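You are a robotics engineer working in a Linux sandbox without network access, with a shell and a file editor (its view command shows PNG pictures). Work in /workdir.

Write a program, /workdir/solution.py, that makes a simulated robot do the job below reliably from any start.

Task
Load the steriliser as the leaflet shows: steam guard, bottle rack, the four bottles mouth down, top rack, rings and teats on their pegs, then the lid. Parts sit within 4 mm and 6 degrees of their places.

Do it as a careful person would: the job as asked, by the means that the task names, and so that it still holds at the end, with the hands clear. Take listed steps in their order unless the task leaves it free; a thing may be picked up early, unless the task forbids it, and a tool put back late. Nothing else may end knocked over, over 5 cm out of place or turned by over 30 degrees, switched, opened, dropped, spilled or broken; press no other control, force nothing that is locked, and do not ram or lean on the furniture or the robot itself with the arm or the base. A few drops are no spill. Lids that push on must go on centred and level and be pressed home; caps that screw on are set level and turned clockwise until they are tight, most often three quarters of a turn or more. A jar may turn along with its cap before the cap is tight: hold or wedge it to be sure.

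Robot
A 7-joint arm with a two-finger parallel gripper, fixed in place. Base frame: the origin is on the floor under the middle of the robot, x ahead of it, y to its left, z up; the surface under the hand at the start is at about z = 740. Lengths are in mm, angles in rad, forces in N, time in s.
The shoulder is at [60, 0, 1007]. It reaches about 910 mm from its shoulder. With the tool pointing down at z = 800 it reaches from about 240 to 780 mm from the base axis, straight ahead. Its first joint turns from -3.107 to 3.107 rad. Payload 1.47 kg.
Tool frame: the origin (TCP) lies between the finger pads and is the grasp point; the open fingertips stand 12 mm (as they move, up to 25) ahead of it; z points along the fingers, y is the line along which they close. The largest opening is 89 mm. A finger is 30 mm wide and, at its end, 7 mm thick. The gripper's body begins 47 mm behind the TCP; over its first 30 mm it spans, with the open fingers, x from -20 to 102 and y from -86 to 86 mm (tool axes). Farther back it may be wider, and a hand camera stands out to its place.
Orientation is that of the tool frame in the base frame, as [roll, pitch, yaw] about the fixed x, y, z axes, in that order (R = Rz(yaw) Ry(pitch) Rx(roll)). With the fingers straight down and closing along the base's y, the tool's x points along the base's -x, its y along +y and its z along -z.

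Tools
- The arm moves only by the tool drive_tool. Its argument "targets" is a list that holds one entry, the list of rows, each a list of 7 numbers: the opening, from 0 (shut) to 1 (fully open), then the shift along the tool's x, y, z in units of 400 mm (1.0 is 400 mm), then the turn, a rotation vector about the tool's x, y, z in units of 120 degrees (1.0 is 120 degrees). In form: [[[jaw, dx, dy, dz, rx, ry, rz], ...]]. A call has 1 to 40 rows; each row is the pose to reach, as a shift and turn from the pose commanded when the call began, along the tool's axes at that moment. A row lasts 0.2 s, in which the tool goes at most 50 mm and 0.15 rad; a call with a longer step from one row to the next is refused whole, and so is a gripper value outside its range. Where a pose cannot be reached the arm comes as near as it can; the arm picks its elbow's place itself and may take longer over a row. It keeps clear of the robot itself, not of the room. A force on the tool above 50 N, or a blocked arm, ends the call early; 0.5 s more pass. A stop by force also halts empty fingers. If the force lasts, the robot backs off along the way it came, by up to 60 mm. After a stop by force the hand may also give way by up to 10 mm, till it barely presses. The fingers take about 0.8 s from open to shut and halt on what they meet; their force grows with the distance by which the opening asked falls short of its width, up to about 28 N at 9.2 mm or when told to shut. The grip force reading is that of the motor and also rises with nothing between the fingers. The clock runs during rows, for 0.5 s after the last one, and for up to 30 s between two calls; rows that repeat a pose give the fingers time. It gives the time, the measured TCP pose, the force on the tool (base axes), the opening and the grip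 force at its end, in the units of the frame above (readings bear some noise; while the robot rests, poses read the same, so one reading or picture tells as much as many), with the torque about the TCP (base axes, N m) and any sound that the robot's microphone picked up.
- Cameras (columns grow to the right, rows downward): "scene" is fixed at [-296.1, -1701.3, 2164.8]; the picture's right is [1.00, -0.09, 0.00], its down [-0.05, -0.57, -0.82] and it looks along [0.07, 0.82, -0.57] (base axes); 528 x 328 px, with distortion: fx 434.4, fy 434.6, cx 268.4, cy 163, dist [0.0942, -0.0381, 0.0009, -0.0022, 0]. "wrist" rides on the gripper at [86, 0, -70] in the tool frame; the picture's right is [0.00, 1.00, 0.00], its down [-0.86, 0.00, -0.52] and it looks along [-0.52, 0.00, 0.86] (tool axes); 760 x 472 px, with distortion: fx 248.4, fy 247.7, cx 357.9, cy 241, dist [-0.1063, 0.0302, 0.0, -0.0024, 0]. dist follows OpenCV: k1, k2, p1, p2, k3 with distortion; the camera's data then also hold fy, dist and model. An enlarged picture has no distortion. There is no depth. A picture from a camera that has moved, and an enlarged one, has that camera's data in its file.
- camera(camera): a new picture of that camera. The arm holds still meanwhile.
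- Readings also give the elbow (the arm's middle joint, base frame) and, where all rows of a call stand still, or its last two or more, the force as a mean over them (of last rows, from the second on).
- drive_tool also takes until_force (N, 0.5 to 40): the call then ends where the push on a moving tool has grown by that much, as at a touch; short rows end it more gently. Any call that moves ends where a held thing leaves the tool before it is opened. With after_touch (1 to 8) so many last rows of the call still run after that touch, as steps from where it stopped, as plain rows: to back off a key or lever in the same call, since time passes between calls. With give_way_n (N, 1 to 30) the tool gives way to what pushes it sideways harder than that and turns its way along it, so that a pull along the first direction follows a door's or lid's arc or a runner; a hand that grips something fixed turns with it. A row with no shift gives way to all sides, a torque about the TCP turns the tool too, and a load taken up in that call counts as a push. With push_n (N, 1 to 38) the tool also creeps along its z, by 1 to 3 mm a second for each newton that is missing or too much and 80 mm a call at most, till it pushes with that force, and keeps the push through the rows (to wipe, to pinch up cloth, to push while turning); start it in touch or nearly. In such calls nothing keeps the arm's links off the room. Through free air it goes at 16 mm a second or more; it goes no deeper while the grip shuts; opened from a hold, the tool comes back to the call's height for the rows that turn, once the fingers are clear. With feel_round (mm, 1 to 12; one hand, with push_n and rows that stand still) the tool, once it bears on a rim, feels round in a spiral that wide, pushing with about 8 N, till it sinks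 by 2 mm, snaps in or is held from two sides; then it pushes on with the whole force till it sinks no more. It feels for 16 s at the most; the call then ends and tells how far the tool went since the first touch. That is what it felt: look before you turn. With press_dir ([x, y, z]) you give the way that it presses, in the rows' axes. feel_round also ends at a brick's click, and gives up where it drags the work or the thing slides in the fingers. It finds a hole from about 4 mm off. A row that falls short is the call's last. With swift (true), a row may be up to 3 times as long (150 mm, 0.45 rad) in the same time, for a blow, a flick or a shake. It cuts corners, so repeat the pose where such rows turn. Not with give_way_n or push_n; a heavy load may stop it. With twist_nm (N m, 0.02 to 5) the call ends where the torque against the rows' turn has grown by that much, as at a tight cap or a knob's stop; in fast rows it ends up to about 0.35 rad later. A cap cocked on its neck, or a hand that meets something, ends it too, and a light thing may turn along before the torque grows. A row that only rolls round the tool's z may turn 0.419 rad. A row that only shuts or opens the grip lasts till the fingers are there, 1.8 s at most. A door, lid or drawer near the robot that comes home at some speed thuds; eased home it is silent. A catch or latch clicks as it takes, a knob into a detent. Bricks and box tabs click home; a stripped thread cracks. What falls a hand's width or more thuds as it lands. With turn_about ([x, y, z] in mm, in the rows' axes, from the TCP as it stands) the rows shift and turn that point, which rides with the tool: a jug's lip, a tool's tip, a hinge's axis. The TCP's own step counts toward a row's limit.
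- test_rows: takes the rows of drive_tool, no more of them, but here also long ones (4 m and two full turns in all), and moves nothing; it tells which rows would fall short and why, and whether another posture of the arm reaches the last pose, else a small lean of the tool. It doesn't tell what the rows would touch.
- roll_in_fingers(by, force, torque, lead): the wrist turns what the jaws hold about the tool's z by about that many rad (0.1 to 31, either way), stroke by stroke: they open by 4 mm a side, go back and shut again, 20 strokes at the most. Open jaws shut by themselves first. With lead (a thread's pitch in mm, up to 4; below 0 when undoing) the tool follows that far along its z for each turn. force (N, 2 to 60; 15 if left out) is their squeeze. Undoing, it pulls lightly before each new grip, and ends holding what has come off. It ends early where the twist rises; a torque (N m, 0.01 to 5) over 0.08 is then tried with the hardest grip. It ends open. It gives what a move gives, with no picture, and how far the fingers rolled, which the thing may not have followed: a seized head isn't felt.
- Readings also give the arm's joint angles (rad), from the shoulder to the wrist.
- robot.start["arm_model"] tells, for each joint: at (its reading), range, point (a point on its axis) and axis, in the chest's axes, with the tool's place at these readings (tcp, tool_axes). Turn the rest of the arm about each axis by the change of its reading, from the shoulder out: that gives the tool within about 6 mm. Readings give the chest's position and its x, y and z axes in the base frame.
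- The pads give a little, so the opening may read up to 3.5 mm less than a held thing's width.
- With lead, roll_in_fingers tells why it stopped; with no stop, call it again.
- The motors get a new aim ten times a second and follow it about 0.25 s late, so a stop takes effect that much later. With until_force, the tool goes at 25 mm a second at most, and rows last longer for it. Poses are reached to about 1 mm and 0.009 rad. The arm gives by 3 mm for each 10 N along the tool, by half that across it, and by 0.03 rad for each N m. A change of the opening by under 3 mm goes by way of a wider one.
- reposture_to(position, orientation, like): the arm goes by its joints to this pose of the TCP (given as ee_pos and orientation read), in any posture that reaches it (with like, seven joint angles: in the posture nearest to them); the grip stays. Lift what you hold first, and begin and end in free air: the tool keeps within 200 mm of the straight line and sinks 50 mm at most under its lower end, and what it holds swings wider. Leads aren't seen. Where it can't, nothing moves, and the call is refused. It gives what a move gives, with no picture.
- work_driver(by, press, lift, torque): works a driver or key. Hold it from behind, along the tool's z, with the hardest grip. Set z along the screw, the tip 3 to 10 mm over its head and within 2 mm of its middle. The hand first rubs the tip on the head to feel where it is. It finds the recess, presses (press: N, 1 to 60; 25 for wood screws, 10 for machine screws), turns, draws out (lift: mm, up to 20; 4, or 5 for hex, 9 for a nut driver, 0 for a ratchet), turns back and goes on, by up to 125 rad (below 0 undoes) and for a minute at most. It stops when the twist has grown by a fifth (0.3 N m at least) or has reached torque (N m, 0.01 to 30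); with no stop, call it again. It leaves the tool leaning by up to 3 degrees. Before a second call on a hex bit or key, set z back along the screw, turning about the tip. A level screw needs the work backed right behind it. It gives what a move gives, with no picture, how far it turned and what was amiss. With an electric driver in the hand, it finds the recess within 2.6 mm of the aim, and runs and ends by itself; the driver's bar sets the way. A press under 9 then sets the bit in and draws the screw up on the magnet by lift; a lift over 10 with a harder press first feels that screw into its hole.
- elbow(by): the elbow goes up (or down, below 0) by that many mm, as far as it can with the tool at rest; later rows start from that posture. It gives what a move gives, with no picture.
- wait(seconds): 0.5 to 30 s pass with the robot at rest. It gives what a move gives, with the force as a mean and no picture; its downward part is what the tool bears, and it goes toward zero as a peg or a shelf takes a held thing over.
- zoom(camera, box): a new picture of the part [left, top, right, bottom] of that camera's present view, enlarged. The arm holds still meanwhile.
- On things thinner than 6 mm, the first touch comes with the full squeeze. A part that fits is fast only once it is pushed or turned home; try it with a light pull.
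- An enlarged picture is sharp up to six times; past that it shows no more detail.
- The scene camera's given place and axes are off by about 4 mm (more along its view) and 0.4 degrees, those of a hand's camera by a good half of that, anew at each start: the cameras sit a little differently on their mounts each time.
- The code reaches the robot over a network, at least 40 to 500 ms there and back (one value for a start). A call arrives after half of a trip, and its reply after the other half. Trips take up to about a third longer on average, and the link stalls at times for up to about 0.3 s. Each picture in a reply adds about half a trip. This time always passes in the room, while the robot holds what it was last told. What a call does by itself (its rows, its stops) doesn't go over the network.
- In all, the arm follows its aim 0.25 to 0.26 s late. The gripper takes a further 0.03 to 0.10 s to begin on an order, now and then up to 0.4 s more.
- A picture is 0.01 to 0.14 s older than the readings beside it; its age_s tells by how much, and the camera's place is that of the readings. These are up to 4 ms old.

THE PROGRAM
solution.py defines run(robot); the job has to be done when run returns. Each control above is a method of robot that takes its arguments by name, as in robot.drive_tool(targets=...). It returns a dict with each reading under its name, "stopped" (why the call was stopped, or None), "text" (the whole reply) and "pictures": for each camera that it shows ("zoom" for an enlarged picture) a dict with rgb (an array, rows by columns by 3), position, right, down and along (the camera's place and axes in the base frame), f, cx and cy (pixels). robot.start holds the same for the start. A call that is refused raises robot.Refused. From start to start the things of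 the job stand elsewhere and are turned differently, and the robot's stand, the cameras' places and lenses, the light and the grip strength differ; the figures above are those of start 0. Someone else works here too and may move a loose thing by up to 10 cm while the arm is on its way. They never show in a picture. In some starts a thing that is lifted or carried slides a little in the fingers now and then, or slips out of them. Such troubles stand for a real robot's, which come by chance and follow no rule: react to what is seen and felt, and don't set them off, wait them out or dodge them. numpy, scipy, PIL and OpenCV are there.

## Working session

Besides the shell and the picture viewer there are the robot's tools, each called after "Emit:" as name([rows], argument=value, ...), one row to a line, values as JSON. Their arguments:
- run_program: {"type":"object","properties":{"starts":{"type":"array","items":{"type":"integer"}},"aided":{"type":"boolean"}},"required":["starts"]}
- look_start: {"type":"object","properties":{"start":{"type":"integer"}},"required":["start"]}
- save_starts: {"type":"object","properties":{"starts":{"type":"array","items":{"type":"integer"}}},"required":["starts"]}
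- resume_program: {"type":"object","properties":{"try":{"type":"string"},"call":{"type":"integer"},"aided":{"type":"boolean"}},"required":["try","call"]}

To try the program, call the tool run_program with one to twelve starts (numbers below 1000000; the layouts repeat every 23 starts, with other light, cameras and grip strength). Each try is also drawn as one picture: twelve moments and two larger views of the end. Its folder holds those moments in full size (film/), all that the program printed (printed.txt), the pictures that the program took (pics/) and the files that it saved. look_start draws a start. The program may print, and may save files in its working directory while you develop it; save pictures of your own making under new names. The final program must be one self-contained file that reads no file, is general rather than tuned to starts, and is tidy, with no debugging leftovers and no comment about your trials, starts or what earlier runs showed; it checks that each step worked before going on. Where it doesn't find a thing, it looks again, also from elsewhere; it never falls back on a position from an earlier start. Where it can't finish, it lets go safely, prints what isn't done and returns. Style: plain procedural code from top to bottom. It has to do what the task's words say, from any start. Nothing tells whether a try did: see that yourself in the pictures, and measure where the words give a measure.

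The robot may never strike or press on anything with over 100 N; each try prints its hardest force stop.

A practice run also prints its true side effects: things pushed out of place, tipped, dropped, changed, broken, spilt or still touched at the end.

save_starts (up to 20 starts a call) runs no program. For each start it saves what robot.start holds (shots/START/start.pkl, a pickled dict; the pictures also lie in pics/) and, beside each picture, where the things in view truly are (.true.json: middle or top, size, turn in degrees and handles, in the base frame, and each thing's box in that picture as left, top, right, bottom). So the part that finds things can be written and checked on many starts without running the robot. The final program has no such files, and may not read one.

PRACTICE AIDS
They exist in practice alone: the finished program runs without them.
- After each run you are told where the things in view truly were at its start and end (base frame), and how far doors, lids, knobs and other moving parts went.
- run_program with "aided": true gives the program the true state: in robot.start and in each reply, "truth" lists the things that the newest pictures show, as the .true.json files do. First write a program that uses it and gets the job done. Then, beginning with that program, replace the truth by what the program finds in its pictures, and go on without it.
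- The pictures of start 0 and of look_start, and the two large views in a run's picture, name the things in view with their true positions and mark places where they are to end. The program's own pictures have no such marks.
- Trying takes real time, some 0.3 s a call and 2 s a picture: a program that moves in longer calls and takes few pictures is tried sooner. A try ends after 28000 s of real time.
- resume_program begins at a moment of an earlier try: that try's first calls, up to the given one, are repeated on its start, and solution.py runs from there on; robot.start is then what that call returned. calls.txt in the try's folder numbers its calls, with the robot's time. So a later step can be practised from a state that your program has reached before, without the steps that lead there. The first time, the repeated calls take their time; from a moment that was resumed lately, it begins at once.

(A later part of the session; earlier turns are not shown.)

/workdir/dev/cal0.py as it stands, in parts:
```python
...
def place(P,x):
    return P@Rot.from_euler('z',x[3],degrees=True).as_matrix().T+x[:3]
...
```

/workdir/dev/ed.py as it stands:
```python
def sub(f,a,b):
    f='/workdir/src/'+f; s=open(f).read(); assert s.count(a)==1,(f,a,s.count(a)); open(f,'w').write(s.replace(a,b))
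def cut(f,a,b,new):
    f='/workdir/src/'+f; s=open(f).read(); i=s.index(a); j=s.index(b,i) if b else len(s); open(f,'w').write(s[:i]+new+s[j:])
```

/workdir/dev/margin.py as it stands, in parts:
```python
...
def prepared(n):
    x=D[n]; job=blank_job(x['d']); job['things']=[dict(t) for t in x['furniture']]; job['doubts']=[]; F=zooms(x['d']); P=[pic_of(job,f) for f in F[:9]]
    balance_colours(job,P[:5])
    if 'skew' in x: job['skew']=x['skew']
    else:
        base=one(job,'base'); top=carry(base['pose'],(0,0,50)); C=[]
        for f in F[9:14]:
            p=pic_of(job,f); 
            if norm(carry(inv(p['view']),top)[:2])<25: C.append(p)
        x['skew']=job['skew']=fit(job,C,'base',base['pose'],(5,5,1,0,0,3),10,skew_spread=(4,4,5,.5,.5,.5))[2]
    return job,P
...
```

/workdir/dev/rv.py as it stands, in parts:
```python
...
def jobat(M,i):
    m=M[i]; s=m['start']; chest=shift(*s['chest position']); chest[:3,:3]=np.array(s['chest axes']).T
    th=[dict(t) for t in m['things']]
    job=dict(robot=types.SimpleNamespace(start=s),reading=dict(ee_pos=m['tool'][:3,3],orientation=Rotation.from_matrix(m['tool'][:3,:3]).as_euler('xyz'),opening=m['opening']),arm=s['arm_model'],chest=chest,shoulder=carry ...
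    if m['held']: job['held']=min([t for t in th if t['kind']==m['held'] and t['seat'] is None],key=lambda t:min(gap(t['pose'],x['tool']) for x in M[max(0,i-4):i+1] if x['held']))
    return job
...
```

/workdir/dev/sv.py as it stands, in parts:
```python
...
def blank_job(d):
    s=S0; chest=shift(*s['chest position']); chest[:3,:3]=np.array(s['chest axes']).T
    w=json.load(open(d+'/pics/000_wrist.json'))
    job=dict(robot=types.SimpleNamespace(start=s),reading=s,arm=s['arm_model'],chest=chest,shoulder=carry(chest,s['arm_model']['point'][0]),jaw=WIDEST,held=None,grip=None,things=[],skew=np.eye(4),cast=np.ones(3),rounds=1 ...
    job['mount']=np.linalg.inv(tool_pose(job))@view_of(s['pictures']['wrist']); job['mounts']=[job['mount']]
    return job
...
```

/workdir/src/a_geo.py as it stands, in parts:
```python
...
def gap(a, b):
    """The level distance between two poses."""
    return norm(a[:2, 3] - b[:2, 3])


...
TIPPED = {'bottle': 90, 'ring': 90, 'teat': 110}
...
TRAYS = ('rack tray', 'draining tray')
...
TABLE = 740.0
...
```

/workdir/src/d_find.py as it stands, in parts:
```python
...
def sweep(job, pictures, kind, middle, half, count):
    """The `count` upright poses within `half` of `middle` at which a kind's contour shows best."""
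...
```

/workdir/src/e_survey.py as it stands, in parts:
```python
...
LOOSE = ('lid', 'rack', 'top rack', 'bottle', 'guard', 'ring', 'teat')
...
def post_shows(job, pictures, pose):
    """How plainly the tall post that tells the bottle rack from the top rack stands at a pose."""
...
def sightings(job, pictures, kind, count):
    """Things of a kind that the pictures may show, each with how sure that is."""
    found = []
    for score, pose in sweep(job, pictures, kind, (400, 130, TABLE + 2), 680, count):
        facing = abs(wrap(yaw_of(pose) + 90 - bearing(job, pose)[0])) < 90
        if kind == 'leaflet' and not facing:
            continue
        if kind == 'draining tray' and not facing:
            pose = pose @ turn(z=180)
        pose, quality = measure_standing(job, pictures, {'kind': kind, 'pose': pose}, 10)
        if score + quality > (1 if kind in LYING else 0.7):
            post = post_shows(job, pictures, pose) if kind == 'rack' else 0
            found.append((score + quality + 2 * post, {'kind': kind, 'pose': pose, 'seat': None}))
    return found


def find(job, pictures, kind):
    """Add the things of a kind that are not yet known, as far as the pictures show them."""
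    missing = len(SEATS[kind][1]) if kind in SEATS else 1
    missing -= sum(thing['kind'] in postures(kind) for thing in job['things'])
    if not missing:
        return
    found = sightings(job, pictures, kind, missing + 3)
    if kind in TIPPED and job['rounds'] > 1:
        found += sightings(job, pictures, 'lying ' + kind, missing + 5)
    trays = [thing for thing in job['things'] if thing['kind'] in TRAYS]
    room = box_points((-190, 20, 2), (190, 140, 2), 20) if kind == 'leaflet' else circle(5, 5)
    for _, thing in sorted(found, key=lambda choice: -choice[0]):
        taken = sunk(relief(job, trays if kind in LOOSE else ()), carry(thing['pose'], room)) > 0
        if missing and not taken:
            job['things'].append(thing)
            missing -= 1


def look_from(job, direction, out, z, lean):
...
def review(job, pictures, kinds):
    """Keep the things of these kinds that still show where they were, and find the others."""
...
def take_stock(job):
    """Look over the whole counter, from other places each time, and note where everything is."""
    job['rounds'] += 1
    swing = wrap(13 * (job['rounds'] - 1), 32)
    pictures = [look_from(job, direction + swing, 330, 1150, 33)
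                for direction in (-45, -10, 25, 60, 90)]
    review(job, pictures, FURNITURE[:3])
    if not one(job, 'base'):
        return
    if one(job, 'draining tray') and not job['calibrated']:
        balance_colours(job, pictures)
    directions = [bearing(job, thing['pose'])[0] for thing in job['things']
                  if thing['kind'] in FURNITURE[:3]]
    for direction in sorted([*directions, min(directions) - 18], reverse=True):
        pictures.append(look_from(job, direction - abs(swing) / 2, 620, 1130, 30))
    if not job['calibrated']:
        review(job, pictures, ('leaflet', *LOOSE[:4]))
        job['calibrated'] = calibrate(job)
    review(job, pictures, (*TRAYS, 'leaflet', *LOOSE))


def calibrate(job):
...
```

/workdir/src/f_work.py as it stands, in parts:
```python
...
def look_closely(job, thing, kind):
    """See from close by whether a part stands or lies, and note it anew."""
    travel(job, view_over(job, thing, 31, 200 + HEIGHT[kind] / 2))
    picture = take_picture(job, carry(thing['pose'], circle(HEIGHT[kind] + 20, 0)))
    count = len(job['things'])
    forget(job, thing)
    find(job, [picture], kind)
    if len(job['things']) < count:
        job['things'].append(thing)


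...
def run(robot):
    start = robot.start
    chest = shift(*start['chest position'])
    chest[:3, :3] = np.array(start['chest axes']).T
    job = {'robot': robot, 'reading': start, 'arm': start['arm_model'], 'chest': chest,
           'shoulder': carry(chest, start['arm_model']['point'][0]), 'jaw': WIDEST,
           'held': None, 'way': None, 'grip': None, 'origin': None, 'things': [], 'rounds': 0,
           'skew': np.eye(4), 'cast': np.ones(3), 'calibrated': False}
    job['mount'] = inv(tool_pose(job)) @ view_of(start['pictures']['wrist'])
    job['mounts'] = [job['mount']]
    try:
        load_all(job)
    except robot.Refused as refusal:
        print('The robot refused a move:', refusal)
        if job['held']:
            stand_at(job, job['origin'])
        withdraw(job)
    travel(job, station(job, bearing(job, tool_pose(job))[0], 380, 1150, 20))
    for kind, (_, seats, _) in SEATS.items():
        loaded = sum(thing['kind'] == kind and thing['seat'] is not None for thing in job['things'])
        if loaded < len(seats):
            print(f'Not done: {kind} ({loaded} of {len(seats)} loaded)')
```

```bash
cd /workdir/dev; export OMP_NUM_THREADS=1; python - <<'EOF'
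from ed import *
sub('e_survey.py','''            post = post_shows(job, pictures, pose) if kind == 'rack' else 0
            found.append((score + quality + 2 * post, {'kind': kind, 'pose': pose, 'seat': None}))
''','''            post = post_shows(job, pictures, pose) if kind == 'rack' else 0
            doubts = sum(gap(pose, place) < 15 for place in job['doubted'])
            found.append((score + quality + 2 * post - doubts / 2,
                          {'kind': kind, 'pose': pose, 'seat': None}))
''')
sub('e_survey.py',"sweep(job, pictures, kind, (400, 130, TABLE + 2), 680, count):","sweep(job, pictures, kind, (400, 130, TABLE + 2), 680, count + doubted):") if 0 else None
sub('e_survey.py',"""    found = sightings(job, pictures, kind, missing + 3)
    if kind in TIPPED and job['rounds'] > 1:
        found += sightings(job, pictures, 'lying ' + kind, missing + 5)
""","""    count = missing + 3 + len(job['doubted'])
    found = sightings(job, pictures, kind, count)
    if kind in TIPPED and job['rounds'] > 1:
        found += sightings(job, pictures, 'lying ' + kind, count + 2)
""")
sub('e_survey.py',"""    review(job, pictures, (*TRAYS, 'leaflet', *LOOSE))
""","""    review(job, pictures, (*TRAYS, 'leaflet', *LOOSE))
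    job['survey'] = pictures
""")
sub('f_work.py','''    """See from close by whether a part stands or lies, and note it anew."""''','''    """See from close by whether a part stands or lies; if it does not show, doubt that place."""''')
sub('f_work.py',"""        job['things'].append(thing)


def set_upright""","""        job['doubted'].append(thing['pose'])
        find(job, job['survey'], kind)


def set_upright""")
sub('f_work.py',"""           'skew': np.eye(4), 'cast': np.ones(3), 'calibrated': False}""","""           'survey': [], 'doubted': [], 'skew': np.eye(4), 'cast': np.ones(3), 'calibrated': False}""")
EOF
sed -i "s/job\['doubts'\]=\[\]/job['doubted']=[]/" margin.py; sed -i "s/rounds=1,calibrated=False)/rounds=1,calibrated=False,doubted=[],survey=[])/" sv.py; sed -i "s/mounts=\[m\['mount'\]\]\*(i+1))/mounts=[m['mount']]*(i+1),doubted=[],survey=[],rounds=1)/" rv.py
cd ..; awk 'length>100' src/[a-f]_*.py; ./build.sh dev; cat src/b_move.py
```

```text
1520 solution.py
# ---------------------------------------------------------------- the arm


def arm_chain(job, angles):
    """The tool's pose, and a point on each joint's axis with that axis, at these joint angles."""
    model, pose, points, axes = job['arm'], job['chest'], [], []
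    for point, axis, change in zip(model['point'], model['axis'], angles - np.array(model['at'])):
        points.append(carry(pose, point))
        axes.append(pose[:3, :3] @ axis)
        step = turn(*np.degrees(change) * np.array(axis))
        step[:3, 3] = point - step[:3, :3] @ point
        pose = pose @ step
    tool = shift(*model['tcp'])
    tool[:3, :3] = np.array(model['tool_axes']).T
    return pose @ tool, np.array(points), np.array(axes)


def bearing(job, pose):
    """The direction in which a pose lies from the shoulder, and how far out."""
    x, y = pose[:2, 3] - job['shoulder'][:2]
    return np.degrees(np.arctan2(y, x)), np.hypot(x, y)


def solve_arm(job, pose):
    """Joint angles for a pose, with the elbow up and not stretched; None where there are none."""
    direction = bearing(job, pose)[0]
    angles = np.radians([direction, 23, 0, 80, 0, 70, wrap(direction - yaw_of(pose))])
    low, high = np.array(job['arm']['range']).T + [[0.1], [-0.1]]
    low[3], free = 0.72, [0, 1, 3, 4, 5, 6]
    for _ in range(25):
        tool, points, axes = arm_chain(job, angles)
        miss = np.r_[pose[:3, 3] - tool[:3, 3], 300 * np.radians(turn_of(pose @ inv(tool)))]
        if np.abs(miss).max() < 1:
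            return angles
        slope = np.vstack([np.cross(axes, tool[:3, 3] - points).T, 300 * axes.T])[:, free]
        step = np.linalg.solve(slope.T @ slope + 100 * np.eye(6), slope.T @ miss)
        angles[free] += step * min(1, 0.4 / np.abs(step).max())
        angles = np.clip(angles, low, high)
    return None


def in_reach(job, pose):
    return solve_arm(job, pose) is not None


def tool_pose(job):
    pose = shift(*job['reading']['ee_pos'])
    pose[:3, :3] = Rotation.from_euler('xyz', job['reading']['orientation']).as_matrix()
    return pose


def blend(a, b, share):
    pose = a @ turn(*share * turn_of(inv(a) @ b))
    pose[:3, 3] = a[:3, 3] + share * (b[:3, 3] - a[:3, 3])
    return pose


def follow(job, poses, step=40.0, **options):
    """Drive through the poses by `step` mm a row; gives why it stopped early, or None."""
    poses = [tool_pose(job), *poses]
    lengths = [max(distance(a, b) / step, norm(turn_of(inv(a) @ b)) / 7, 1e-6)
               for a, b in zip(poses, poses[1:])]
    marks = np.r_[0, np.cumsum(lengths)]
    shares = np.interp(np.linspace(0, marks[-1], int(marks[-1]) + 2)[1:], marks, range(len(poses)))
    stops = []
    for share in shares:
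        index = min(int(share), len(poses) - 2)
        stops.append(blend(poses[index], poses[index + 1], share - index))
    for first in range(0, len(stops), 40):
        back, leg = inv(tool_pose(job)), stops[first:first + 40]
        rows = [[job['jaw'] / WIDEST, *(back @ stop)[:3, 3] / 400, *turn_of(back @ stop) / 120]
                for stop in leg]
        job['reading'] = job['robot'].drive_tool(targets=[np.array(rows).tolist()], **options)
        if job['reading']['stopped']:
            return job['reading']['stopped']
        if distance(tool_pose(job), leg[-1]) > 3:
            rest(job)
        if distance(tool_pose(job), leg[-1]) > 8:
            return 'fell short'
    return None


def set_jaw(job, opening):
    job['jaw'] = float(np.clip(opening, 0, WIDEST))
    job['reading'] = job['robot'].drive_tool(targets=[[[job['jaw'] / WIDEST] + [0.0] * 6]])


def rest(job):
    job['reading'] = job['robot'].wait(seconds=0.5)


def settle(job, goal, point=(0, 0, 0), within=0.5):
    """Work the joints' play out until this point of the tool is over its place at `goal`."""
    for _ in range(5):
        miss = carry(goal, point) - carry(tool_pose(job), point)
        if norm(miss * [1, 1, 0.5]) < within:
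            return
        if follow(job, [shift(*miss) @ tool_pose(job)]):
            return


# ---------------------------------------------------------------- room to move

CELL = 2.0
CORNER = np.array([-200.0, -800.0])
CELLS = (900, 650)


def one(job, kind):
    """The first known thing of a kind, or None."""
    return next((thing for thing in job['things'] if thing['kind'] == kind), None)


def cells_of(points):
    """The map's column and row under each point."""
    cells = np.round((np.asarray(points)[..., :2] - CORNER) / CELL).astype(np.int32)
    return np.clip(cells, 0, [CELLS[1] - 1, CELLS[0] - 1])


def disc(radius):
    span = np.arange(-int(radius / CELL), int(radius / CELL) + 1) * CELL
    return (np.hypot(span, span[:, None]) <= radius).astype(np.uint8)


def relief(job, leave_out=()):
    """The height of the counter and of all that stands on it, as a map."""
    heights = np.full(CELLS, TABLE, np.float32)
    standing = [thing for thing in job['things']
                if not any(thing is other for other in (job['held'], *leave_out))]
    pieces = [carry(thing['pose'], piece) for thing in standing for piece in BULK[thing['kind']]]
    for piece in sorted(pieces, key=lambda piece: piece[:, 2].max()):
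        cv2.fillConvexPoly(heights, cv2.convexHull(cells_of(piece)), piece[:, 2].max())
    return heights


def sunk(heights, points):
    """How deep the deepest point lies under the map; below zero where all are above it."""
    cells = cells_of(points)
    return (heights[cells[:, 1], cells[:, 0]] - points[:, 2]).max()


def arm_is_free(job, heights, pose):
    """Whether the pose is in reach with the forearm and wrist well above the map."""
    angles = solve_arm(job, pose)
    if angles is None:
        return False
    joints = arm_chain(job, angles)[1]
    spine = np.vstack([np.linspace(joints[3], joints[5], 14),
                       np.linspace(joints[5], carry(pose, (0, 0, -260)), 4),
                       np.linspace(carry(pose, (0, 0, -260)), carry(pose, (0, 0, -180)), 4)])
    skin = np.vstack([circle(60, -25)[::4], circle(35, -60)[::6], [[0, 0, -65]]])
    return sunk(heights, (spine[:, None] + skin).reshape(-1, 3)) < 0


def load_points(kind):
    """Points on a part that stand for it while it is carried."""
    points = np.vstack(SHAPE[kind])
    foot = box_points(points.min(0), points.max(0) * [1, 1, 0], 12)
    if kind not in SQUARE:
        foot = foot[np.hypot(foot[:, 0], foot[:, 1]) < points[:, 0].max()]
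    return np.vstack([points[::2], foot])


def arch(job, heights, points, start, goal, inward):
    """Poses that take these points of the tool up, round the shoulder over the map, and down."""
    ends = []
    for pose in (start, goal):
        direction, out = bearing(job, pose)
        angles = Rotation.from_matrix((turn(z=-direction) @ pose @ FINGERS_DOWN)[:3, :3])
        ends.append([direction, out, pose[2, 3], *angles.as_euler('ZYX', degrees=True)])
    count = int(max((gap(start, goal) + 2 * inward) / 15, abs(ends[1][3] - ends[0][3]) / 6)) + 2
    poses = []
    for index, (direction, out, z, *angles) in enumerate(np.linspace(*ends, count)):
        pose = shift(out - inward * np.sin(np.pi * index / (count - 1)), 0, z)
        pose[:3, :3] = Rotation.from_euler('ZYX', angles, degrees=True).as_matrix()
        poses.append(shift(*job['shoulder'][:2]) @ turn(z=direction) @ pose @ FINGERS_DOWN)
    needed = [pose[2, 3] + max(0, sunk(heights, carry(pose, points)) + 22) for pose in poses]
    levels = np.minimum(np.maximum.accumulate(needed), np.maximum.accumulate(needed[::-1])[::-1])
    levels = np.max([levels, np.r_[levels[1:], 0], np.r_[0, levels[:-1]]], axis=0)
    return [shift(z=z - pose[2, 3]) @ pose for z, pose in zip(levels, poses)] + [goal]


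def route(job, heights, points, start, goal):
    """The plainest arch that the arm can follow, and the number of its poses out of reach."""
    best, fewest = None, np.inf
    for inward in (0, 70, 140):
        poses = arch(job, heights, points, start, goal, inward)
        too_far = sum(not in_reach(job, pose) for pose in poses[::2])
        if too_far < fewest:
            best, fewest = poses, too_far
        if fewest == 0:
            break
    return best, fewest


def moving_points(job):
    """Points on the hand and on what it holds."""
    if not job['held']:
        return hand_points(job['jaw'])
    load = carry(job['grip'], load_points(job['held']['kind']))
    return np.vstack([hand_points(job['way']['width']), load])


def station(job, direction, out, z, lean):
    """The pose of the hand this far out from the shoulder, with its camera outward."""
    return shift(*job['shoulder'][:2]) @ turn(z=direction) @ shift(out, 0, z) @ attitude(0, lean)


def straighten_arm(job):
    """High over the counter, go back to the posture that `solve_arm` reckons with."""
    pose = tool_pose(job)
    follow(job, [shift(z=max(0, 1130 - pose[2, 3])) @ pose])
    pose = station(job, bearing(job, pose)[0], 400, 1150, 25)
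    for _ in range(2):
        try:
            job['reading'] = job['robot'].reposture_to(
                position=pose[:3, 3].tolist(), like=solve_arm(job, pose).tolist(),
                orientation=Rotation.from_matrix(pose[:3, :3]).as_euler('xyz').tolist())
            return
        except job['robot'].Refused:
            travel(job, pose)


def keep_posture(job):
    if abs(job['reading']['joint angles'][2]) > 0.5:
        straighten_arm(job)


def raised(job, pose):
    """A pose, lifted as far as the hand and its load need to stay clear of everything."""
    depth = sunk(cv2.dilate(relief(job), disc(20)), carry(pose, moving_points(job)))
    return shift(z=max(0, depth + 22)) @ pose


def rise_to_open(job, pose):
    """How far the hand has to rise from a pose until its fingers have room to open fully."""
    return max(0, sunk(cv2.dilate(relief(job), disc(10)), carry(pose, hand_points(WIDEST))))


def withdraw(job, height=0.0):
    """Lift the empty hand by at least this height, to where it can open in its next move."""
    height = max(height, rise_to_open(job, tool_pose(job)))
    if height > 0:
        follow(job, [shift(z=height) @ tool_pose(job)], 10)
    job['jaw'] = WIDEST


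def free_places(job, thing, near):
    """Open places for a part on the trays, by their distance from a pose."""
    floor = (abs(relief(job, [thing]) - TRAY_FLOOR) < 1).astype(np.uint8)
    room = CELL * cv2.distanceTransform(floor, cv2.DIST_L2, 5)[::10, ::10]
    wanted = max(55, np.ptp(np.vstack(SHAPE[thing['kind']])[:, 1]) * 0.75)
    spots = np.argwhere(room >= min(wanted, room.max()))[:, ::-1] * 10 * CELL + CORNER
    places = [shift(*spot, TRAY_FLOOR) @ turn(z=yaw_of(near)) for spot in spots]
    return sorted(places, key=lambda place: gap(place, near))


def travel(job, goal):
    """Go to a pose over whatever is in the way; gives why it stopped early, or None."""
    heights = cv2.dilate(relief(job), disc(20))
    poses = route(job, heights, moving_points(job), tool_pose(job), goal)[0]
    return follow(job, poses, 30.0 if job['held'] else 45.0)


# ---------------------------------------------------------------- choosing a grip

MARGINS = (20, 13, 9, 6, 4, 2)


def ways_to_hold(kind):
    """The grips on an upright part, cheapest first; `hold` is the tool's pose in its frame."""
    ways = []
    for width, lowest, opening, steepest, price in GRIPS[kind]:
        for lean in (lean for lean in (0, 10, -10, 20, -17, 30, 40) if abs(lean) <= steepest):
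            back = np.clip(lean / 3, -8, 8)
            height = lowest + (14.5 - abs(back)) * abs(np.sin(np.radians(lean)))
            for aside in (0, 6, -6) if lean == 0 and kind in ('bottle', 'ring', 'teat') else (0,):
                hold = shift(z=height) @ attitude(0, lean) @ shift(back + aside, 0, -lead(width))
                cost = price + (lean / (22 if lean > 0 else 10)) ** 2 + abs(aside) / 2
                ways += [{'cost': cost + (heading > 0), 'hold': turn(z=heading) @ hold,
                          'width': width, 'lowest': lowest, 'opening': opening}
                         for heading in ((0, 30, 60) if kind == 'lid' else (0,))]
    return sorted(ways, key=lambda way: way['cost'])


def best_stance(job, maps, kind, place, hold, openings, rise):
    """The cheapest tool pose that holds a part at `place`, turned in any way that looks the same.

    The hand needs room there at these openings, and the arm has to reach `rise` higher. A hand
    that leans far out should come from the side, or the wrist would have to flip over.
    """
    points, choices = np.vstack([hand_points(opening) for opening in openings]), []
    easiest, scope = (65, 25) if (place @ hold)[2, 0] > 0.7 else (0, 70)
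    for angle in range(0, 360, 360 if kind in LYING else 90 if kind in SQUARE else 6):
        pose = place @ turn(z=angle) @ hold
        twist, skin = abs(wrap(yaw_of(pose) - bearing(job, pose)[0])), carry(pose, points)
        room = next((margin for margin in MARGINS if sunk(maps[margin], skin) < 0), 0)
        if room and twist < 150:
            choices.append((((twist - easiest) / scope) ** 2 + 30 / room, pose))
    for cost, pose in sorted(choices, key=lambda choice: choice[0])[:25]:
        if arm_is_free(job, maps[MARGINS[1]], pose) and in_reach(job, shift(z=rise) @ pose):
            return cost, pose
    return np.inf, None


def maps_round(job, thing, place):
    """The maps for holding a part at a place; the fingers follow the guard into the base's well."""
    inside = thing['kind'] == 'guard' and gap(place, one(job, 'base')['pose']) < 15
    heights = relief(job, [thing, one(job, 'base')] if inside else [thing])
    return {margin: cv2.dilate(heights, disc(margin)) for margin in MARGINS}


def seat_stance(job, maps, kind, seat, hold, width):
    """The best stance at a seat, with room to let go and to come over what stands next to it."""
    entry = SEATS[kind][2] if kind in SEATS else 0
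    rise = max(entry, sunk(maps[MARGINS[0]], carry(seat, circle(55, 0)))) + 30
    return best_stance(job, maps, kind, seat, hold, (width, width + 10), rise)


def plan_pick(job, thing, seat):
    """A grip, with the tool's `pose`, from which the part can be carried to its seat, or None."""
    kind, best, least = thing['kind'], None, np.inf
    here, there = maps_round(job, thing, thing['pose']), maps_round(job, thing, seat)
    for way in ways_to_hold(kind):
        if way['cost'] + 60 / MARGINS[0] > least:
            break
        hold, width = way['hold'], way['width']
        openings = width, way['opening']
        taking, start = best_stance(job, here, kind, thing['pose'], hold, openings, 80)
        if start is None:
            continue
        setting, goal = seat_stance(job, there, kind, seat, hold, width)
        cost = way['cost'] + taking + setting
        if cost < least:
            points = np.vstack([hand_points(width), carry(inv(hold), load_points(kind))])
            cost += 20 * (route(job, here[MARGINS[0]], points, start, goal)[1] > 0)
        if cost < least:
            best, least = dict(way, pose=start), cost
    return best


def ways_to_right(kind):
    """The grips on a lying part; `upright` is its pose over the place where it is let go."""
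    (heights, width, depth, angle), lying = RIGHTING[kind], 'lying ' + kind
    ways = []
    for heading, lean in ((0, -20), (0, -30), (180, 50), (180, 40), (180, 60), (0, -10)):
        for height in heights:
            axis = shift(*carry(LYING[lying], (0, 0, height)))
            hold = axis @ attitude(heading, lean) @ shift(7, 0, depth - lead(width))
            tips = carry(hold, [(x, 0, lead(width) + 1) for x in (-15.5, 15.5)])
            upright = resting(turn(y=-angle) @ inv(axis), [*SHAPE[lying], tips])
            ways.append({'hold': hold, 'upright': upright, 'width': width, 'lowest': 0})
    return [dict(way, opening=width + spare) for spare in (26, 11) for way in ways]


def plan_righting(job, thing, kind):
    """A grip on a lying part, with the tool's `pose` there and its `goal` over a free place."""
    maps, places = maps_round(job, thing, thing['pose']), free_places(job, thing, thing['pose'])
    for way in ways_to_right(kind):
        hold, openings = way['hold'], (way['width'], way['opening'])
        start = best_stance(job, maps, thing['kind'], thing['pose'], hold, openings, 80)[1]
        if start is None:
            continue
        stances = [best_stance(job, maps, kind, place, way['upright'] @ hold, openings, 180)
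                   for place in places[::len(places) // 30 + 1]]
        goal = min(stances, key=lambda stance: stance[0])[1]
        if goal is not None:
            return dict(way, pose=start, goal=goal)
    return None
```

Emit:
run_program(starts=[151,155,156,157,158,159,160,161,162,163,164,165], aided=true)

```text
start 151: the program ran to its end; ended at 882 s after 695 calls; force stops 0; side effects: none; picture: runs/036_start151/film.png
truly, at the start (base frame, mm): steriliser base middle [385.0, 489.0, 769.0], turned -55.0 degrees; steam guard middle [275.0, 627.0, 753.0], turned 26.0 degrees; bottle rack middle [128.0, 534.0, 817.0], turned -45.0 degrees; top rack middle [4.0, 658.0, 761.0], turned -45.0 degrees; steriliser lid middle [144.0, 780.0, 848.0], turned -45.0 degrees; washed bottle middle [598.0, 117.0, 800.0], turned -112.0 degrees; washed ring middle [432.0, 265.0, 754.0], turned 41.0 degrees; washed teat middle [652.0, 361.0, 758.0], turned 164.0 degrees; washed bottle middle [761.0, 366.0, 796.0], turned 140.0 degrees; washed ring middle [225.0, 364.0, 750.0], turned -179.0 degrees; washed teat middle [320.0, 193.0, 758.0], turned -138.0 degrees; washed bottle middle [537.0, 203.0, 800.0], turned -93.0 degrees; washed ring middle [270.0, 290.0, 750.0], turned 142.0 degrees; washed bottle middle [824.0, 172.0, 796.0], turned 150.0 degrees; washed ring middle [572.0, 435.0, 750.0], turned -99.0 degrees; washed teat middle [570.0, 286.0, 762.0], turned 79.0 degrees
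truly, at the end (base frame, mm): steriliser base middle [385.0, 489.0, 769.0], turned -55.0 degrees; bottle rack middle [384.0, 489.0, 863.0], turned -55.0 degrees; top rack middle [384.0, 489.0, 929.0], turned -145.0 degrees; steriliser lid middle [386.0, 489.0, 894.0], turned -55.0 degrees; washed ring middle [317.0, 501.0, 926.0], turned 129.0 degrees; washed teat middle [338.0, 456.0, 934.0], turned -127.0 degrees; washed bottle middle [442.0, 477.0, 851.0], turned -130.0 degrees; washed ring middle [448.0, 478.0, 926.0], turned 161.0 degrees; washed teat middle [416.0, 444.0, 934.0], turned -127.0 degrees; washed bottle middle [326.0, 498.0, 851.0], turned -88.0 degrees; washed ring middle [395.0, 555.0, 926.0], turned 88.0 degrees; washed teat middle [429.0, 521.0, 934.0], turned -172.0 degrees; washed bottle middle [372.0, 430.0, 851.0], turned -139.0 degrees; washed ring middle [372.0, 425.0, 926.0], turned -136.0 degrees; washed teat middle [351.0, 533.0, 934.0], turned 31.0 degrees

start 155: the program ran to its end; ended at 830 s after 651 calls; force stops 0; side effects: none; picture: runs/036_start155/film.png
truly, at the start (base frame, mm): steriliser base middle [465.0, 269.0, 769.0], turned -83.0 degrees; steam guard middle [564.0, 493.0, 753.0], turned -93.0 degrees; bottle rack middle [368.0, 487.0, 817.0], turned -90.0 degrees; top rack middle [368.0, 663.0, 761.0], turned -90.0 degrees; steriliser lid middle [553.0, 650.0, 848.0], turned -90.0 degrees; washed bottle middle [298.0, -4.0, 796.0], turned 102.0 degrees; washed ring middle [626.0, 6.0, 750.0], turned 76.0 degrees; washed teat middle [632.0, 116.0, 758.0], turned 134.0 degrees; washed bottle middle [622.0, 188.0, 796.0], turned 168.0 degrees; washed ring middle [660.0, -258.0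, 750.0], turned -67.0 degrees; washed teat middle [322.0, 249.0, 758.0], turned -7.0 degrees; washed bottle middle [269.0, 92.0, 796.0], turned 42.0 degrees; washed ring middle [410.0, -134.0, 754.0], turned -4.0 degrees; washed bottle middle [415.0, -299.0, 796.0], turned 112.0 degrees; washed ring middle [436.0, 11.0, 754.0], turned 172.0 degrees; washed teat middle [306.0, -162.0, 758.0], turned -17.0 degrees
truly, at the end (base frame, mm): steriliser base middle [465.0, 269.0, 769.0], turned -83.0 degrees; bottle rack middle [466.0, 271.0, 863.0], turned -173.0 degrees; top rack middle [466.0, 271.0, 929.0], turned -174.0 degrees; steriliser lid middle [466.0, 268.0, 894.0], turned -83.0 degrees; washed ring middle [425.0, 220.0, 926.0], turned 119.0 degrees; washed teat middle [412.0, 264.0, 934.0], turned -141.0 degrees; washed bottle middle [429.0, 225.0, 851.0], turned -161.0 degrees; washed ring middle [508.0, 322.0, 926.0], turned -73.0 degrees; washed teat middle [521.0, 278.0, 934.0], turned 47.0 degrees; washed ring middle [415.0, 313.0, 926.0], turned 122.0 degrees; washed teat middle [474.0, 215.0, 934.0], turned -33.0 degrees; washed bottle middle [514.0, 234.0, 851.0], turned 154.0 degrees; washed ring middle [519.0, 230.0, 926.0], turned -145.0 degrees; washed teat middle [461.0, 324.0, 934.0], turned 31.0 degrees

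start 156: the program ran to its end; ended at 815 s after 625 calls; force stops 0; side effects: none; picture: runs/036_start156/film.png
truly, at the start (base frame, mm): steriliser base middle [571.0, 68.0, 769.0], turned -102.0 degrees; steam guard middle [632.0, 261.0, 753.0], turned -122.0 degrees; bottle rack middle [417.0, 288.0, 817.0], turned -90.0 degrees; top rack middle [419.0, 464.0, 761.0], turned -90.0 degrees; steriliser lid middle [604.0, 450.0, 848.0], turned -90.0 degrees; washed bottle middle [408.0, -109.0, 800.0], turned 12.0 degrees; washed ring middle [316.0, -77.0, 750.0], turned 55.0 degrees; washed teat middle [354.0, -193.0, 758.0], turned -152.0 degrees; washed bottle middle [694.0, -288.0, 796.0], turned 164.0 degrees; washed ring middle [365.0, 133.0, 750.0], turned -170.0 degrees; washed teat middle [353.0, -273.0, 758.0], turned 83.0 degrees; washed bottle middle [688.0, -92.0, 796.0], turned -160.0 degrees; washed ring middle [329.0, -405.0, 750.0], turned -16.0 degrees; washed teat middle [495.0, -252.0, 762.0], turned -76.0 degrees; washed bottle middle [552.0, -499.0, 796.0], turned -4.0 degrees; washed ring middle [542.0, -188.0, 754.0], turned -159.0 degrees
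truly, at the end (base frame, mm): steriliser base middle [571.0, 68.0, 769.0], turned -102.0 degrees; bottle rack middle [571.0, 68.0, 863.0], turned -101.0 degrees; top rack middle [571.0, 68.0, 929.0], turned 169.0 degrees; steriliser lid middle [571.0, 69.0, 894.0], turned -102.0 degrees; washed ring middle [533.0, 124.0, 926.0], turned 92.0 degrees; washed teat middle [624.0, 57.0, 934.0], turned -69.0 degrees; washed ring middle [515.0, 32.0, 926.0], turned 113.0 degrees; washed teat middle [517.0, 79.0, 934.0], turned -149.0 degrees; washed bottle middle [605.0, 19.0, 851.0], turned 152.0 degrees; washed ring middle [608.0, 13.0, 926.0], turned 18.0 degrees; washed teat middle [561.0, 15.0, 934.0], turned -44.0 degrees; washed bottle middle [521.0, 35.0, 851.0], turned 81.0 degrees; washed ring middle [626.0, 106.0, 926.0], turned 160.0 degrees; washed teat middle [582.0, 123.0, 934.0], turned 31.0 degrees

start 157: the program ran to its end; ended at 806 s after 647 calls; force stops 0; side effects: none; picture: runs/036_start157/film.png
truly, at the start (base frame, mm): steriliser base middle [332.0, 360.0, 769.0], turned 65.0 degrees; steam guard middle [302.0, 631.0, 753.0], turned 33.0 degrees; bottle rack middle [128.0, 463.0, 817.0], turned -45.0 degrees; top rack middle [4.0, 588.0, 761.0], turned -45.0 degrees; steriliser lid middle [144.0, 709.0, 848.0], turned -45.0 degrees; washed bottle middle [214.0, 233.0, 796.0], turned 170.0 degrees; washed ring middle [433.0, 498.0, 750.0], turned -106.0 degrees; washed bottle middle [410.0, 70.0, 796.0], turned -108.0 degrees; washed ring middle [455.0, 8.0, 750.0], turned 34.0 degrees; washed bottle middle [560.0, 388.0, 796.0], turned 109.0 degrees; washed ring middle [681.0, -7.0, 750.0], turned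 -75.0 degrees; washed bottle middle [512.0, 86.0, 800.0], turned 120.0 degrees; washed ring middle [455.0, 150.0, 754.0], turned -8.0 degrees; washed teat middle [484.0, 224.0, 762.0], turned -40.0 degrees; rack tray middle [134.0, 594.0, 746.0], turned -45.0 degrees
truly, at the end (base frame, mm): steriliser base middle [332.0, 360.0, 769.0], turned 65.0 degrees; bottle rack middle [332.0, 360.0, 863.0], turned -25.0 degrees; top rack middle [332.0, 360.0, 929.0], turned 155.0 degrees; steriliser lid middle [332.0, 361.0, 894.0], turned -26.0 degrees; washed bottle middle [351.0, 303.0, 851.0], turned -179.0 degrees; washed ring middle [394.0, 383.0, 926.0], turned -120.0 degrees; washed teat middle [355.0, 409.0, 934.0], turned 49.0 degrees; washed ring middle [355.0, 298.0, 926.0], turned 22.0 degrees; washed teat middle [382.0, 337.0, 934.0], turned 7.0 degrees; washed bottle middle [388.0, 379.0, 851.0], turned 98.0 degrees; washed ring middle [270.0, 337.0, 926.0], turned 38.0 degrees; washed teat middle [308.0, 311.0, 934.0], turned -136.0 degrees; washed bottle middle [277.0, 339.0, 851.0], turned 166.0 degrees; washed ring middle [309.0, 423.0, 926.0], turned -3.0 degrees; washed teat middle [282.0, 384.0, 934.0], turned 0.0 degrees

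start 158: the program ran to its end; ended at 855 s after 623 calls; force stops 0; side effects: none; picture: runs/036_start158/film.png
truly, at the start (base frame, mm): steriliser base middle [530.0, 215.0, 769.0], turned -89.0 degrees; steam guard middle [676.0, 174.0, 749.0], turned 3.0 degrees; bottle rack middle [408.0, 434.0, 817.0], turned -93.0 degrees; top rack middle [418.0, 609.0, 761.0], turned -93.0 degrees; steriliser lid middle [602.0, 586.0, 848.0], turned -93.0 degrees; washed bottle middle [421.0, -93.0, 800.0], turned 7.0 degrees; washed ring middle [659.0, -40.0, 750.0], turned -95.0 degrees; washed teat middle [394.0, 294.0, 758.0], turned -68.0 degrees; washed bottle middle [415.0, 19.0, 800.0], turned 148.0 degrees; washed ring middle [337.0, 198.0, 750.0], turned 153.0 degrees; washed bottle middle [591.0, -154.0, 800.0], turned -89.0 degrees; washed ring middle [560.0, -320.0, 750.0], turned 34.0 degrees; washed teat middle [320.0, -187.0, 758.0], turned 117.0 degrees; washed bottle middle [342.0, -67.0, 796.0], turned 103.0 degrees; washed ring middle [739.0, -137.0, 750.0], turned 19.0 degrees; washed teat middle [589.0, -71.0, 762.0], turned -151.0 degrees
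truly, at the end (base frame, mm): steriliser base middle [530.0, 215.0, 769.0], turned -89.0 degrees; bottle rack middle [530.0, 215.0, 863.0], turned -179.0 degrees; top rack middle [530.0, 215.0, 929.0], turned -179.0 degrees; steriliser lid middle [530.0, 215.0, 894.0], turned -180.0 degrees; washed bottle middle [489.0, 171.0, 851.0], turned 62.0 degrees; washed ring middle [481.0, 261.0, 926.0], turned -64.0 degrees; washed teat middle [530.0, 160.0, 934.0], turned 154.0 degrees; washed ring middle [575.0, 263.0, 926.0], turned 45.0 degrees; washed teat middle [529.0, 270.0, 934.0], turned -18.0 degrees; washed ring middle [578.0, 167.0, 926.0], turned 101.0 degrees; washed teat middle [585.0, 217.0, 934.0], turned -128.0 degrees; washed bottle middle [573.0, 173.0, 851.0], turned 73.0 degrees; washed ring middle [483.0, 167.0, 926.0], turned 1.0 degrees; washed teat middle [474.0, 213.0, 934.0], turned 23.0 degrees

start 159: the program ran to its end; ended at 972 s after 681 calls; force stops 0; side effects: none; picture: runs/036_start159/film.png
truly, at the start (base frame, mm): steriliser base middle [487.0, 158.0, 769.0], turned 89.0 degrees; steam guard middle [531.0, 349.0, 753.0], turned 73.0 degrees; bottle rack middle [359.0, 398.0, 817.0], turned -94.0 degrees; top rack middle [370.0, 574.0, 761.0], turned -94.0 degrees; steriliser lid middle [554.0, 549.0, 848.0], turned -94.0 degrees; washed bottle middle [322.0, 100.0, 796.0], turned -99.0 degrees; washed ring middle [651.0, 43.0, 750.0], turned 41.0 degrees; washed teat middle [474.0, -353.0, 758.0], turned -61.0 degrees; washed bottle middle [279.0, -82.0, 796.0], turned 10.0 degrees; washed ring middle [629.0, -318.0, 750.0], turned 34.0 degrees; washed teat middle [355.0, 232.0, 758.0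], turned 180.0 degrees; washed bottle middle [617.0, -99.0, 796.0], turned 49.0 degrees; washed ring middle [521.0, -200.0, 754.0], turned -41.0 degrees; washed teat middle [287.0, -352.0, 758.0], turned 46.0 degrees; washed bottle middle [651.0, -181.0, 796.0], turned 169.0 degrees; washed ring middle [409.0, -42.0, 754.0], turned 112.0 degrees
truly, at the end (base frame, mm): steriliser base middle [487.0, 158.0, 769.0], turned 89.0 degrees; bottle rack middle [488.0, 158.0, 863.0], turned 179.0 degrees; top rack middle [488.0, 159.0, 929.0], turned 179.0 degrees; steriliser lid middle [487.0, 158.0, 894.0], turned -91.0 degrees; washed bottle middle [530.0, 116.0, 851.0], turned -124.0 degrees; washed ring middle [535.0, 110.0, 926.0], turned 153.0 degrees; washed teat middle [488.0, 103.0, 934.0], turned -10.0 degrees; washed bottle middle [446.0, 117.0, 851.0], turned 69.0 degrees; washed ring middle [536.0, 205.0, 926.0], turned 21.0 degrees; washed teat middle [490.0, 214.0, 934.0], turned 28.0 degrees; washed ring middle [443.0, 206.0, 926.0], turned 89.0 degrees; washed teat middle [544.0, 158.0, 934.0], turned 177.0 degrees; washed ring middle [440.0, 114.0, 926.0], turned 85.0 degrees; washed teat middle [434.0, 160.0, 934.0], turned 66.0 degrees

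start 160: the program ran to its end; ended at 1204 s after 573 calls; force stops 0; side effects: none; picture: runs/036_start160/film.png
truly, at the start (base frame, mm): steriliser base middle [450.0, 352.0, 769.0], turned -41.0 degrees; steam guard middle [405.0, 523.0, 753.0], turned 114.0 degrees; bottle rack middle [234.0, 428.0, 817.0], turned -45.0 degrees; top rack middle [110.0, 552.0, 761.0], turned -45.0 degrees; steriliser lid middle [250.0, 674.0, 848.0], turned -45.0 degrees; washed bottle middle [715.0, 324.0, 796.0], turned -71.0 degrees; washed ring middle [445.0, 105.0, 750.0], turned 79.0 degrees; washed teat middle [646.0, 70.0, 762.0], turned -100.0 degrees; washed bottle middle [555.0, 228.0, 800.0], turned 72.0 degrees; washed ring middle [701.0, 1.0, 754.0], turned 142.0 degrees; washed teat middle [771.0, 71.0, 762.0], turned -145.0 degrees; washed bottle middle [701.0, 166.0, 800.0], turned 111.0 degrees; washed ring middle [564.0, 470.0, 750.0], turned 152.0 degrees; washed teat middle [828.0, 11.0, 758.0], turned -115.0 degrees; washed bottle middle [876.0, 178.0, 796.0], turned -79.0 degrees; washed ring middle [503.0, 44.0, 750.0], turned 123.0 degrees
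truly, at the end (base frame, mm): steriliser base middle [450.0, 352.0, 769.0], turned -41.0 degrees; bottle rack middle [450.0, 351.0, 863.0], turned -40.0 degrees; top rack middle [110.0, 552.0, 761.0], turned -45.0 degrees; steriliser lid middle [250.0, 674.0, 848.0], turned -45.0 degrees; washed bottle middle [715.0, 324.0, 796.0], turned -71.0 degrees; washed ring middle [445.0, 105.0, 750.0], turned 79.0 degrees; washed teat middle [646.0, 70.0, 762.0], turned -100.0 degrees; washed bottle middle [599.0, 200.0, 800.0], turned 69.0 degrees; washed ring middle [701.0, 1.0, 754.0], turned 142.0 degrees; washed teat middle [771.0, 71.0, 762.0], turned -145.0 degrees; washed bottle middle [445.0, 409.0, 851.0], turned 161.0 degrees; washed ring middle [564.0, 470.0, 750.0], turned 152.0 degrees; washed teat middle [828.0, 11.0, 758.0], turned -115.0 degrees; washed bottle middle [876.0, 178.0, 796.0], turned -79.0 degrees; washed ring middle [503.0, 44.0, 750.0], turned 123.0 degrees; washed teat middle [568.0, -37.0, 758.0], turned 37.0 degrees
Not done: bottle (0 of 4 loaded)
Not done: top rack (0 of 1 loaded)
Not done: ring (0 of 4 loaded)
Not done: teat (0 of 4 loaded)
Not done: lid (0 of 1 loaded)

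start 161: the program ran to its end; ended at 779 s after 642 calls; force stops 0; side effects: none; picture: runs/036_start161/film.png
truly, at the start (base frame, mm): steriliser base middle [518.0, 214.0, 769.0], turned -86.0 degrees; steam guard middle [618.0, 390.0, 753.0], turned -120.0 degrees; bottle rack middle [405.0, 453.0, 817.0], turned -95.0 degrees; top rack middle [422.0, 628.0, 761.0], turned -95.0 degrees; steriliser lid middle [605.0, 598.0, 848.0], turned -95.0 degrees; washed bottle middle [689.0, 119.0, 796.0], turned 105.0 degrees; washed ring middle [693.0, -35.0, 750.0], turned -51.0 degrees; washed teat middle [318.0, -83.0, 758.0], turned -100.0 degrees; washed bottle middle [510.0, -135.0, 800.0], turned 153.0 degrees; washed ring middle [347.0, 141.0, 750.0], turned 79.0 degrees; washed teat middle [327.0, -142.0, 758.0], turned -65.0 degrees; washed bottle middle [472.0, -330.0, 796.0], turned 151.0 degrees; washed ring middle [687.0, -297.0, 750.0], turned 135.0 degrees; washed bottle middle [340.0, -1.0, 796.0], turned -113.0 degrees; washed ring middle [725.0, -202.0, 750.0], turned 128.0 degrees; washed teat middle [418.0, 29.0, 762.0], turned -43.0 degrees
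truly, at the end (base frame, mm): steriliser base middle [518.0, 214.0, 769.0], turned -86.0 degrees; bottle rack middle [518.0, 215.0, 863.0], turned -176.0 degrees; top rack middle [518.0, 215.0, 929.0], turned -176.0 degrees; steriliser lid middle [517.0, 215.0, 894.0], turned -86.0 degrees; washed bottle middle [562.0, 175.0, 851.0], turned 114.0 degrees; washed ring middle [475.0, 165.0, 926.0], turned -77.0 degrees; washed teat middle [516.0, 270.0, 934.0], turned -31.0 degrees; washed ring middle [568.0, 171.0, 926.0], turned 29.0 degrees; washed teat middle [523.0, 159.0, 934.0], turned -26.0 degrees; washed bottle middle [479.0, 170.0, 851.0], turned -128.0 degrees; washed ring middle [468.0, 258.0, 926.0], turned -162.0 degrees; washed teat middle [574.0, 219.0, 934.0], turned -130.0 degrees; washed ring middle [562.0, 266.0, 926.0], turned 113.0 degrees; washed teat middle [462.0, 211.0, 934.0], turned 40.0 degrees

start 162: the program ran to its end; ended at 761 s after 599 calls; force stops 0; side effects: none; picture: runs/036_start162/film.png
truly, at the start (base frame, mm): steriliser base middle [660.0, 161.0, 769.0], turned 100.0 degrees; steam guard middle [608.0, 364.0, 753.0], turned 86.0 degrees; bottle rack middle [468.0, 387.0, 817.0], turned -90.0 degrees; top rack middle [468.0, 563.0, 761.0], turned -90.0 degrees; steriliser lid middle [653.0, 550.0, 848.0], turned -90.0 degrees; washed bottle middle [410.0, 101.0, 796.0], turned -25.0 degrees; washed ring middle [393.0, 189.0, 750.0], turned -35.0 degrees; washed teat middle [575.0, -121.0, 762.0], turned -22.0 degrees; washed bottle middle [385.0, -5.0, 796.0], turned -16.0 degrees; washed ring middle [482.0, -89.0, 754.0], turned -130.0 degrees; washed bottle middle [382.0, -274.0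, 796.0], turned -63.0 degrees; washed ring middle [751.0, -64.0, 750.0], turned -67.0 degrees; washed teat middle [797.0, -268.0, 758.0], turned 83.0 degrees; washed bottle middle [601.0, -350.0, 796.0], turned 112.0 degrees; washed ring middle [484.0, -367.0, 750.0], turned -145.0 degrees; washed teat middle [571.0, -41.0, 762.0], turned 3.0 degrees
truly, at the end (base frame, mm): steriliser base middle [660.0, 161.0, 769.0], turned 100.0 degrees; bottle rack middle [660.0, 160.0, 863.0], turned -80.0 degrees; top rack middle [660.0, 160.0, 929.0], turned -170.0 degrees; steriliser lid middle [661.0, 160.0, 894.0], turned -80.0 degrees; washed bottle middle [626.0, 113.0, 851.0], turned 9.0 degrees; washed ring middle [606.0, 198.0, 926.0], turned -20.0 degrees; washed teat middle [606.0, 151.0, 934.0], turned 83.0 degrees; washed ring middle [714.0, 122.0, 926.0], turned -67.0 degrees; washed teat middle [670.0, 106.0, 934.0], turned 3.0 degrees; washed bottle middle [707.0, 125.0, 851.0], turned -23.0 degrees; washed ring middle [698.0, 214.0, 926.0], turned -9.0 degrees; washed teat middle [651.0, 215.0, 934.0], turned 123.0 degrees; washed bottle middle [612.0, 195.0, 851.0], turned 146.0 degrees; washed ring middle [622.0, 106.0, 926.0], turned -57.0 degrees; washed teat middle [714.0, 170.0, 934.0], turned 99.0 degrees

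start 163: the program ran to its end; ended at 812 s after 629 calls; force stops 0; side effects: none; picture: runs/036_start163/film.png
truly, at the start (base frame, mm): steriliser base middle [544.0, 112.0, 769.0], turned -88.0 degrees; steam guard middle [657.0, 313.0, 753.0], turned -11.0 degrees; bottle rack middle [419.0, 333.0, 817.0], turned -89.0 degrees; top rack middle [417.0, 509.0, 761.0], turned -89.0 degrees; steriliser lid middle [603.0, 498.0, 848.0], turned -89.0 degrees; washed bottle middle [401.0, -61.0, 800.0], turned 170.0 degrees; washed ring middle [389.0, 154.0, 750.0], turned -129.0 degrees; washed teat middle [665.0, -94.0, 758.0], turned -30.0 degrees; washed bottle middle [495.0, -274.0, 800.0], turned -136.0 degrees; washed ring middle [497.0, -171.0, 754.0], turned 37.0 degrees; washed teat middle [315.0, -236.0, 758.0], turned -86.0 degrees; washed bottle middle [580.0, -209.0, 800.0], turned -90.0 degrees; washed ring middle [711.0, -234.0, 750.0], turned -87.0 degrees; washed teat middle [673.0, -167.0, 758.0], turned 171.0 degrees; washed bottle middle [677.0, -22.0, 796.0], turned 5.0 degrees; washed ring middle [575.0, -401.0, 750.0], turned -104.0 degrees
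truly, at the end (base frame, mm): steriliser base middle [544.0, 112.0, 769.0], turned -88.0 degrees; bottle rack middle [543.0, 112.0, 863.0], turned -88.0 degrees; top rack middle [543.0, 112.0, 929.0], turned -178.0 degrees; steriliser lid middle [544.0, 112.0, 894.0], turned -88.0 degrees; washed bottle middle [503.0, 69.0, 851.0], turned -129.0 degrees; washed ring middle [588.0, 160.0, 926.0], turned -169.0 degrees; washed teat middle [487.0, 110.0, 934.0], turned 63.0 degrees; washed bottle middle [499.0, 152.0, 851.0], turned -116.0 degrees; washed ring middle [591.0, 66.0, 926.0], turned 92.0 degrees; washed teat middle [542.0, 167.0, 934.0], turned -31.0 degrees; washed bottle middle [587.0, 71.0, 851.0], turned -70.0 degrees; washed ring middle [494.0, 157.0, 926.0], turned -32.0 degrees; washed teat middle [597.0, 113.0, 934.0], turned -109.0 degrees; washed ring middle [496.0, 64.0, 926.0], turned -96.0 degrees; washed teat middle [544.0, 56.0, 934.0], turned 177.0 degrees

start 164: the program ran to its end; ended at 857 s after 655 calls; force stops 0; side effects: none; picture: runs/036_start164/film.png
truly, at the start (base frame, mm): steriliser base middle [309.0, 330.0, 769.0], turned 33.0 degrees; steam guard middle [297.0, 563.0, 753.0], turned 171.0 degrees; bottle rack middle [128.0, 463.0, 817.0], turned -45.0 degrees; top rack middle [4.0, 588.0, 761.0], turned -45.0 degrees; steriliser lid middle [144.0, 709.0, 848.0], turned -45.0 degrees; washed bottle middle [544.0, 194.0, 800.0], turned -82.0 degrees; washed ring middle [509.0, 413.0, 750.0], turned 131.0 degrees; washed teat middle [429.0, 481.0, 758.0], turned -140.0 degrees; washed bottle middle [355.0, 93.0, 796.0], turned 72.0 degrees; washed ring middle [610.0, 69.0, 754.0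], turned -67.0 degrees; washed bottle middle [678.0, 328.0, 796.0], turned -50.0 degrees; washed ring middle [676.0, -68.0, 750.0], turned -111.0 degrees; washed teat middle [609.0, 169.0, 762.0], turned -46.0 degrees; washed bottle middle [789.0, 191.0, 796.0], turned 44.0 degrees; washed ring middle [431.0, 40.0, 750.0], turned 124.0 degrees; washed teat middle [587.0, 423.0, 758.0], turned -57.0 degrees
truly, at the end (base frame, mm): steriliser base middle [309.0, 330.0, 769.0], turned 33.0 degrees; bottle rack middle [310.0, 330.0, 863.0], turned -57.0 degrees; top rack middle [310.0, 331.0, 929.0], turned -147.0 degrees; steriliser lid middle [311.0, 331.0, 894.0], turned -57.0 degrees; washed ring middle [296.0, 266.0, 926.0], turned 67.0 degrees; washed teat middle [355.0, 360.0, 934.0], turned -84.0 degrees; washed bottle middle [369.0, 317.0, 851.0], turned 85.0 degrees; washed ring middle [324.0, 396.0, 926.0], turned -53.0 degrees; washed teat middle [339.0, 284.0, 934.0], turned -99.0 degrees; washed bottle middle [296.0, 273.0, 851.0], turned 1.0 degrees; washed ring middle [246.0, 345.0, 926.0], turned -30.0 degrees; washed teat middle [281.0, 376.0, 934.0], turned -30.0 degrees; washed ring middle [374.0, 316.0, 926.0], turned 126.0 degrees; washed teat middle [264.0, 301.0, 934.0], turned 17.0 degrees

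start 165: the program ran to its end; ended at 845 s after 645 calls; force stops 0; side effects: none; picture: runs/036_start165/film.png
truly, at the start (base frame, mm): steriliser base middle [451.0, 381.0, 769.0], turned -41.0 degrees; steam guard middle [276.0, 614.0, 753.0], turned -136.0 degrees; bottle rack middle [188.0, 479.0, 817.0], turned -45.0 degrees; top rack middle [62.0, 603.0, 761.0], turned -45.0 degrees; steriliser lid middle [201.0, 725.0, 848.0], turned -45.0 degrees; washed bottle middle [817.0, 306.0, 796.0], turned 88.0 degrees; washed ring middle [571.0, 209.0, 754.0], turned -41.0 degrees; washed teat middle [618.0, 262.0, 762.0], turned 89.0 degrees; washed bottle middle [648.0, 340.0, 796.0], turned -9.0 degrees; washed ring middle [540.0, 18.0, 750.0], turned -81.0 degrees; washed teat middle [358.0, 290.0, 758.0], turned 4.0 degrees; washed bottle middle [556.0, 478.0, 796.0], turned -50.0 degrees; washed ring middle [369.0, 204.0, 750.0], turned -46.0 degrees; washed teat middle [528.0, 104.0, 762.0], turned -171.0 degrees; washed bottle middle [773.0, 6.0, 796.0], turned 45.0 degrees; washed ring middle [871.0, 125.0, 750.0], turned 33.0 degrees
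truly, at the end (base frame, mm): steriliser base middle [451.0, 381.0, 769.0], turned -41.0 degrees; bottle rack middle [450.0, 381.0, 863.0], turned -41.0 degrees; top rack middle [451.0, 381.0, 929.0], turned 140.0 degrees; steriliser lid middle [451.0, 382.0, 894.0], turned -41.0 degrees; washed bottle middle [454.0, 321.0, 851.0], turned 161.0 degrees; washed ring middle [516.0, 387.0, 926.0], turned 27.0 degrees; washed teat middle [415.0, 340.0, 934.0], turned 156.0 degrees; washed ring middle [456.0, 314.0, 926.0], turned -116.0 degrees; washed teat middle [409.0, 417.0, 934.0], turned 6.0 degrees; washed bottle middle [510.0, 385.0, 851.0], turned -49.0 degrees; washed ring middle [446.0, 448.0, 926.0], turned -33.0 degrees; washed teat middle [486.0, 423.0, 934.0], turned 149.0 degrees; washed ring middle [384.0, 376.0, 926.0], turned 46.0 degrees; washed teat middle [492.0, 345.0, 934.0], turned 33.0 degrees
```

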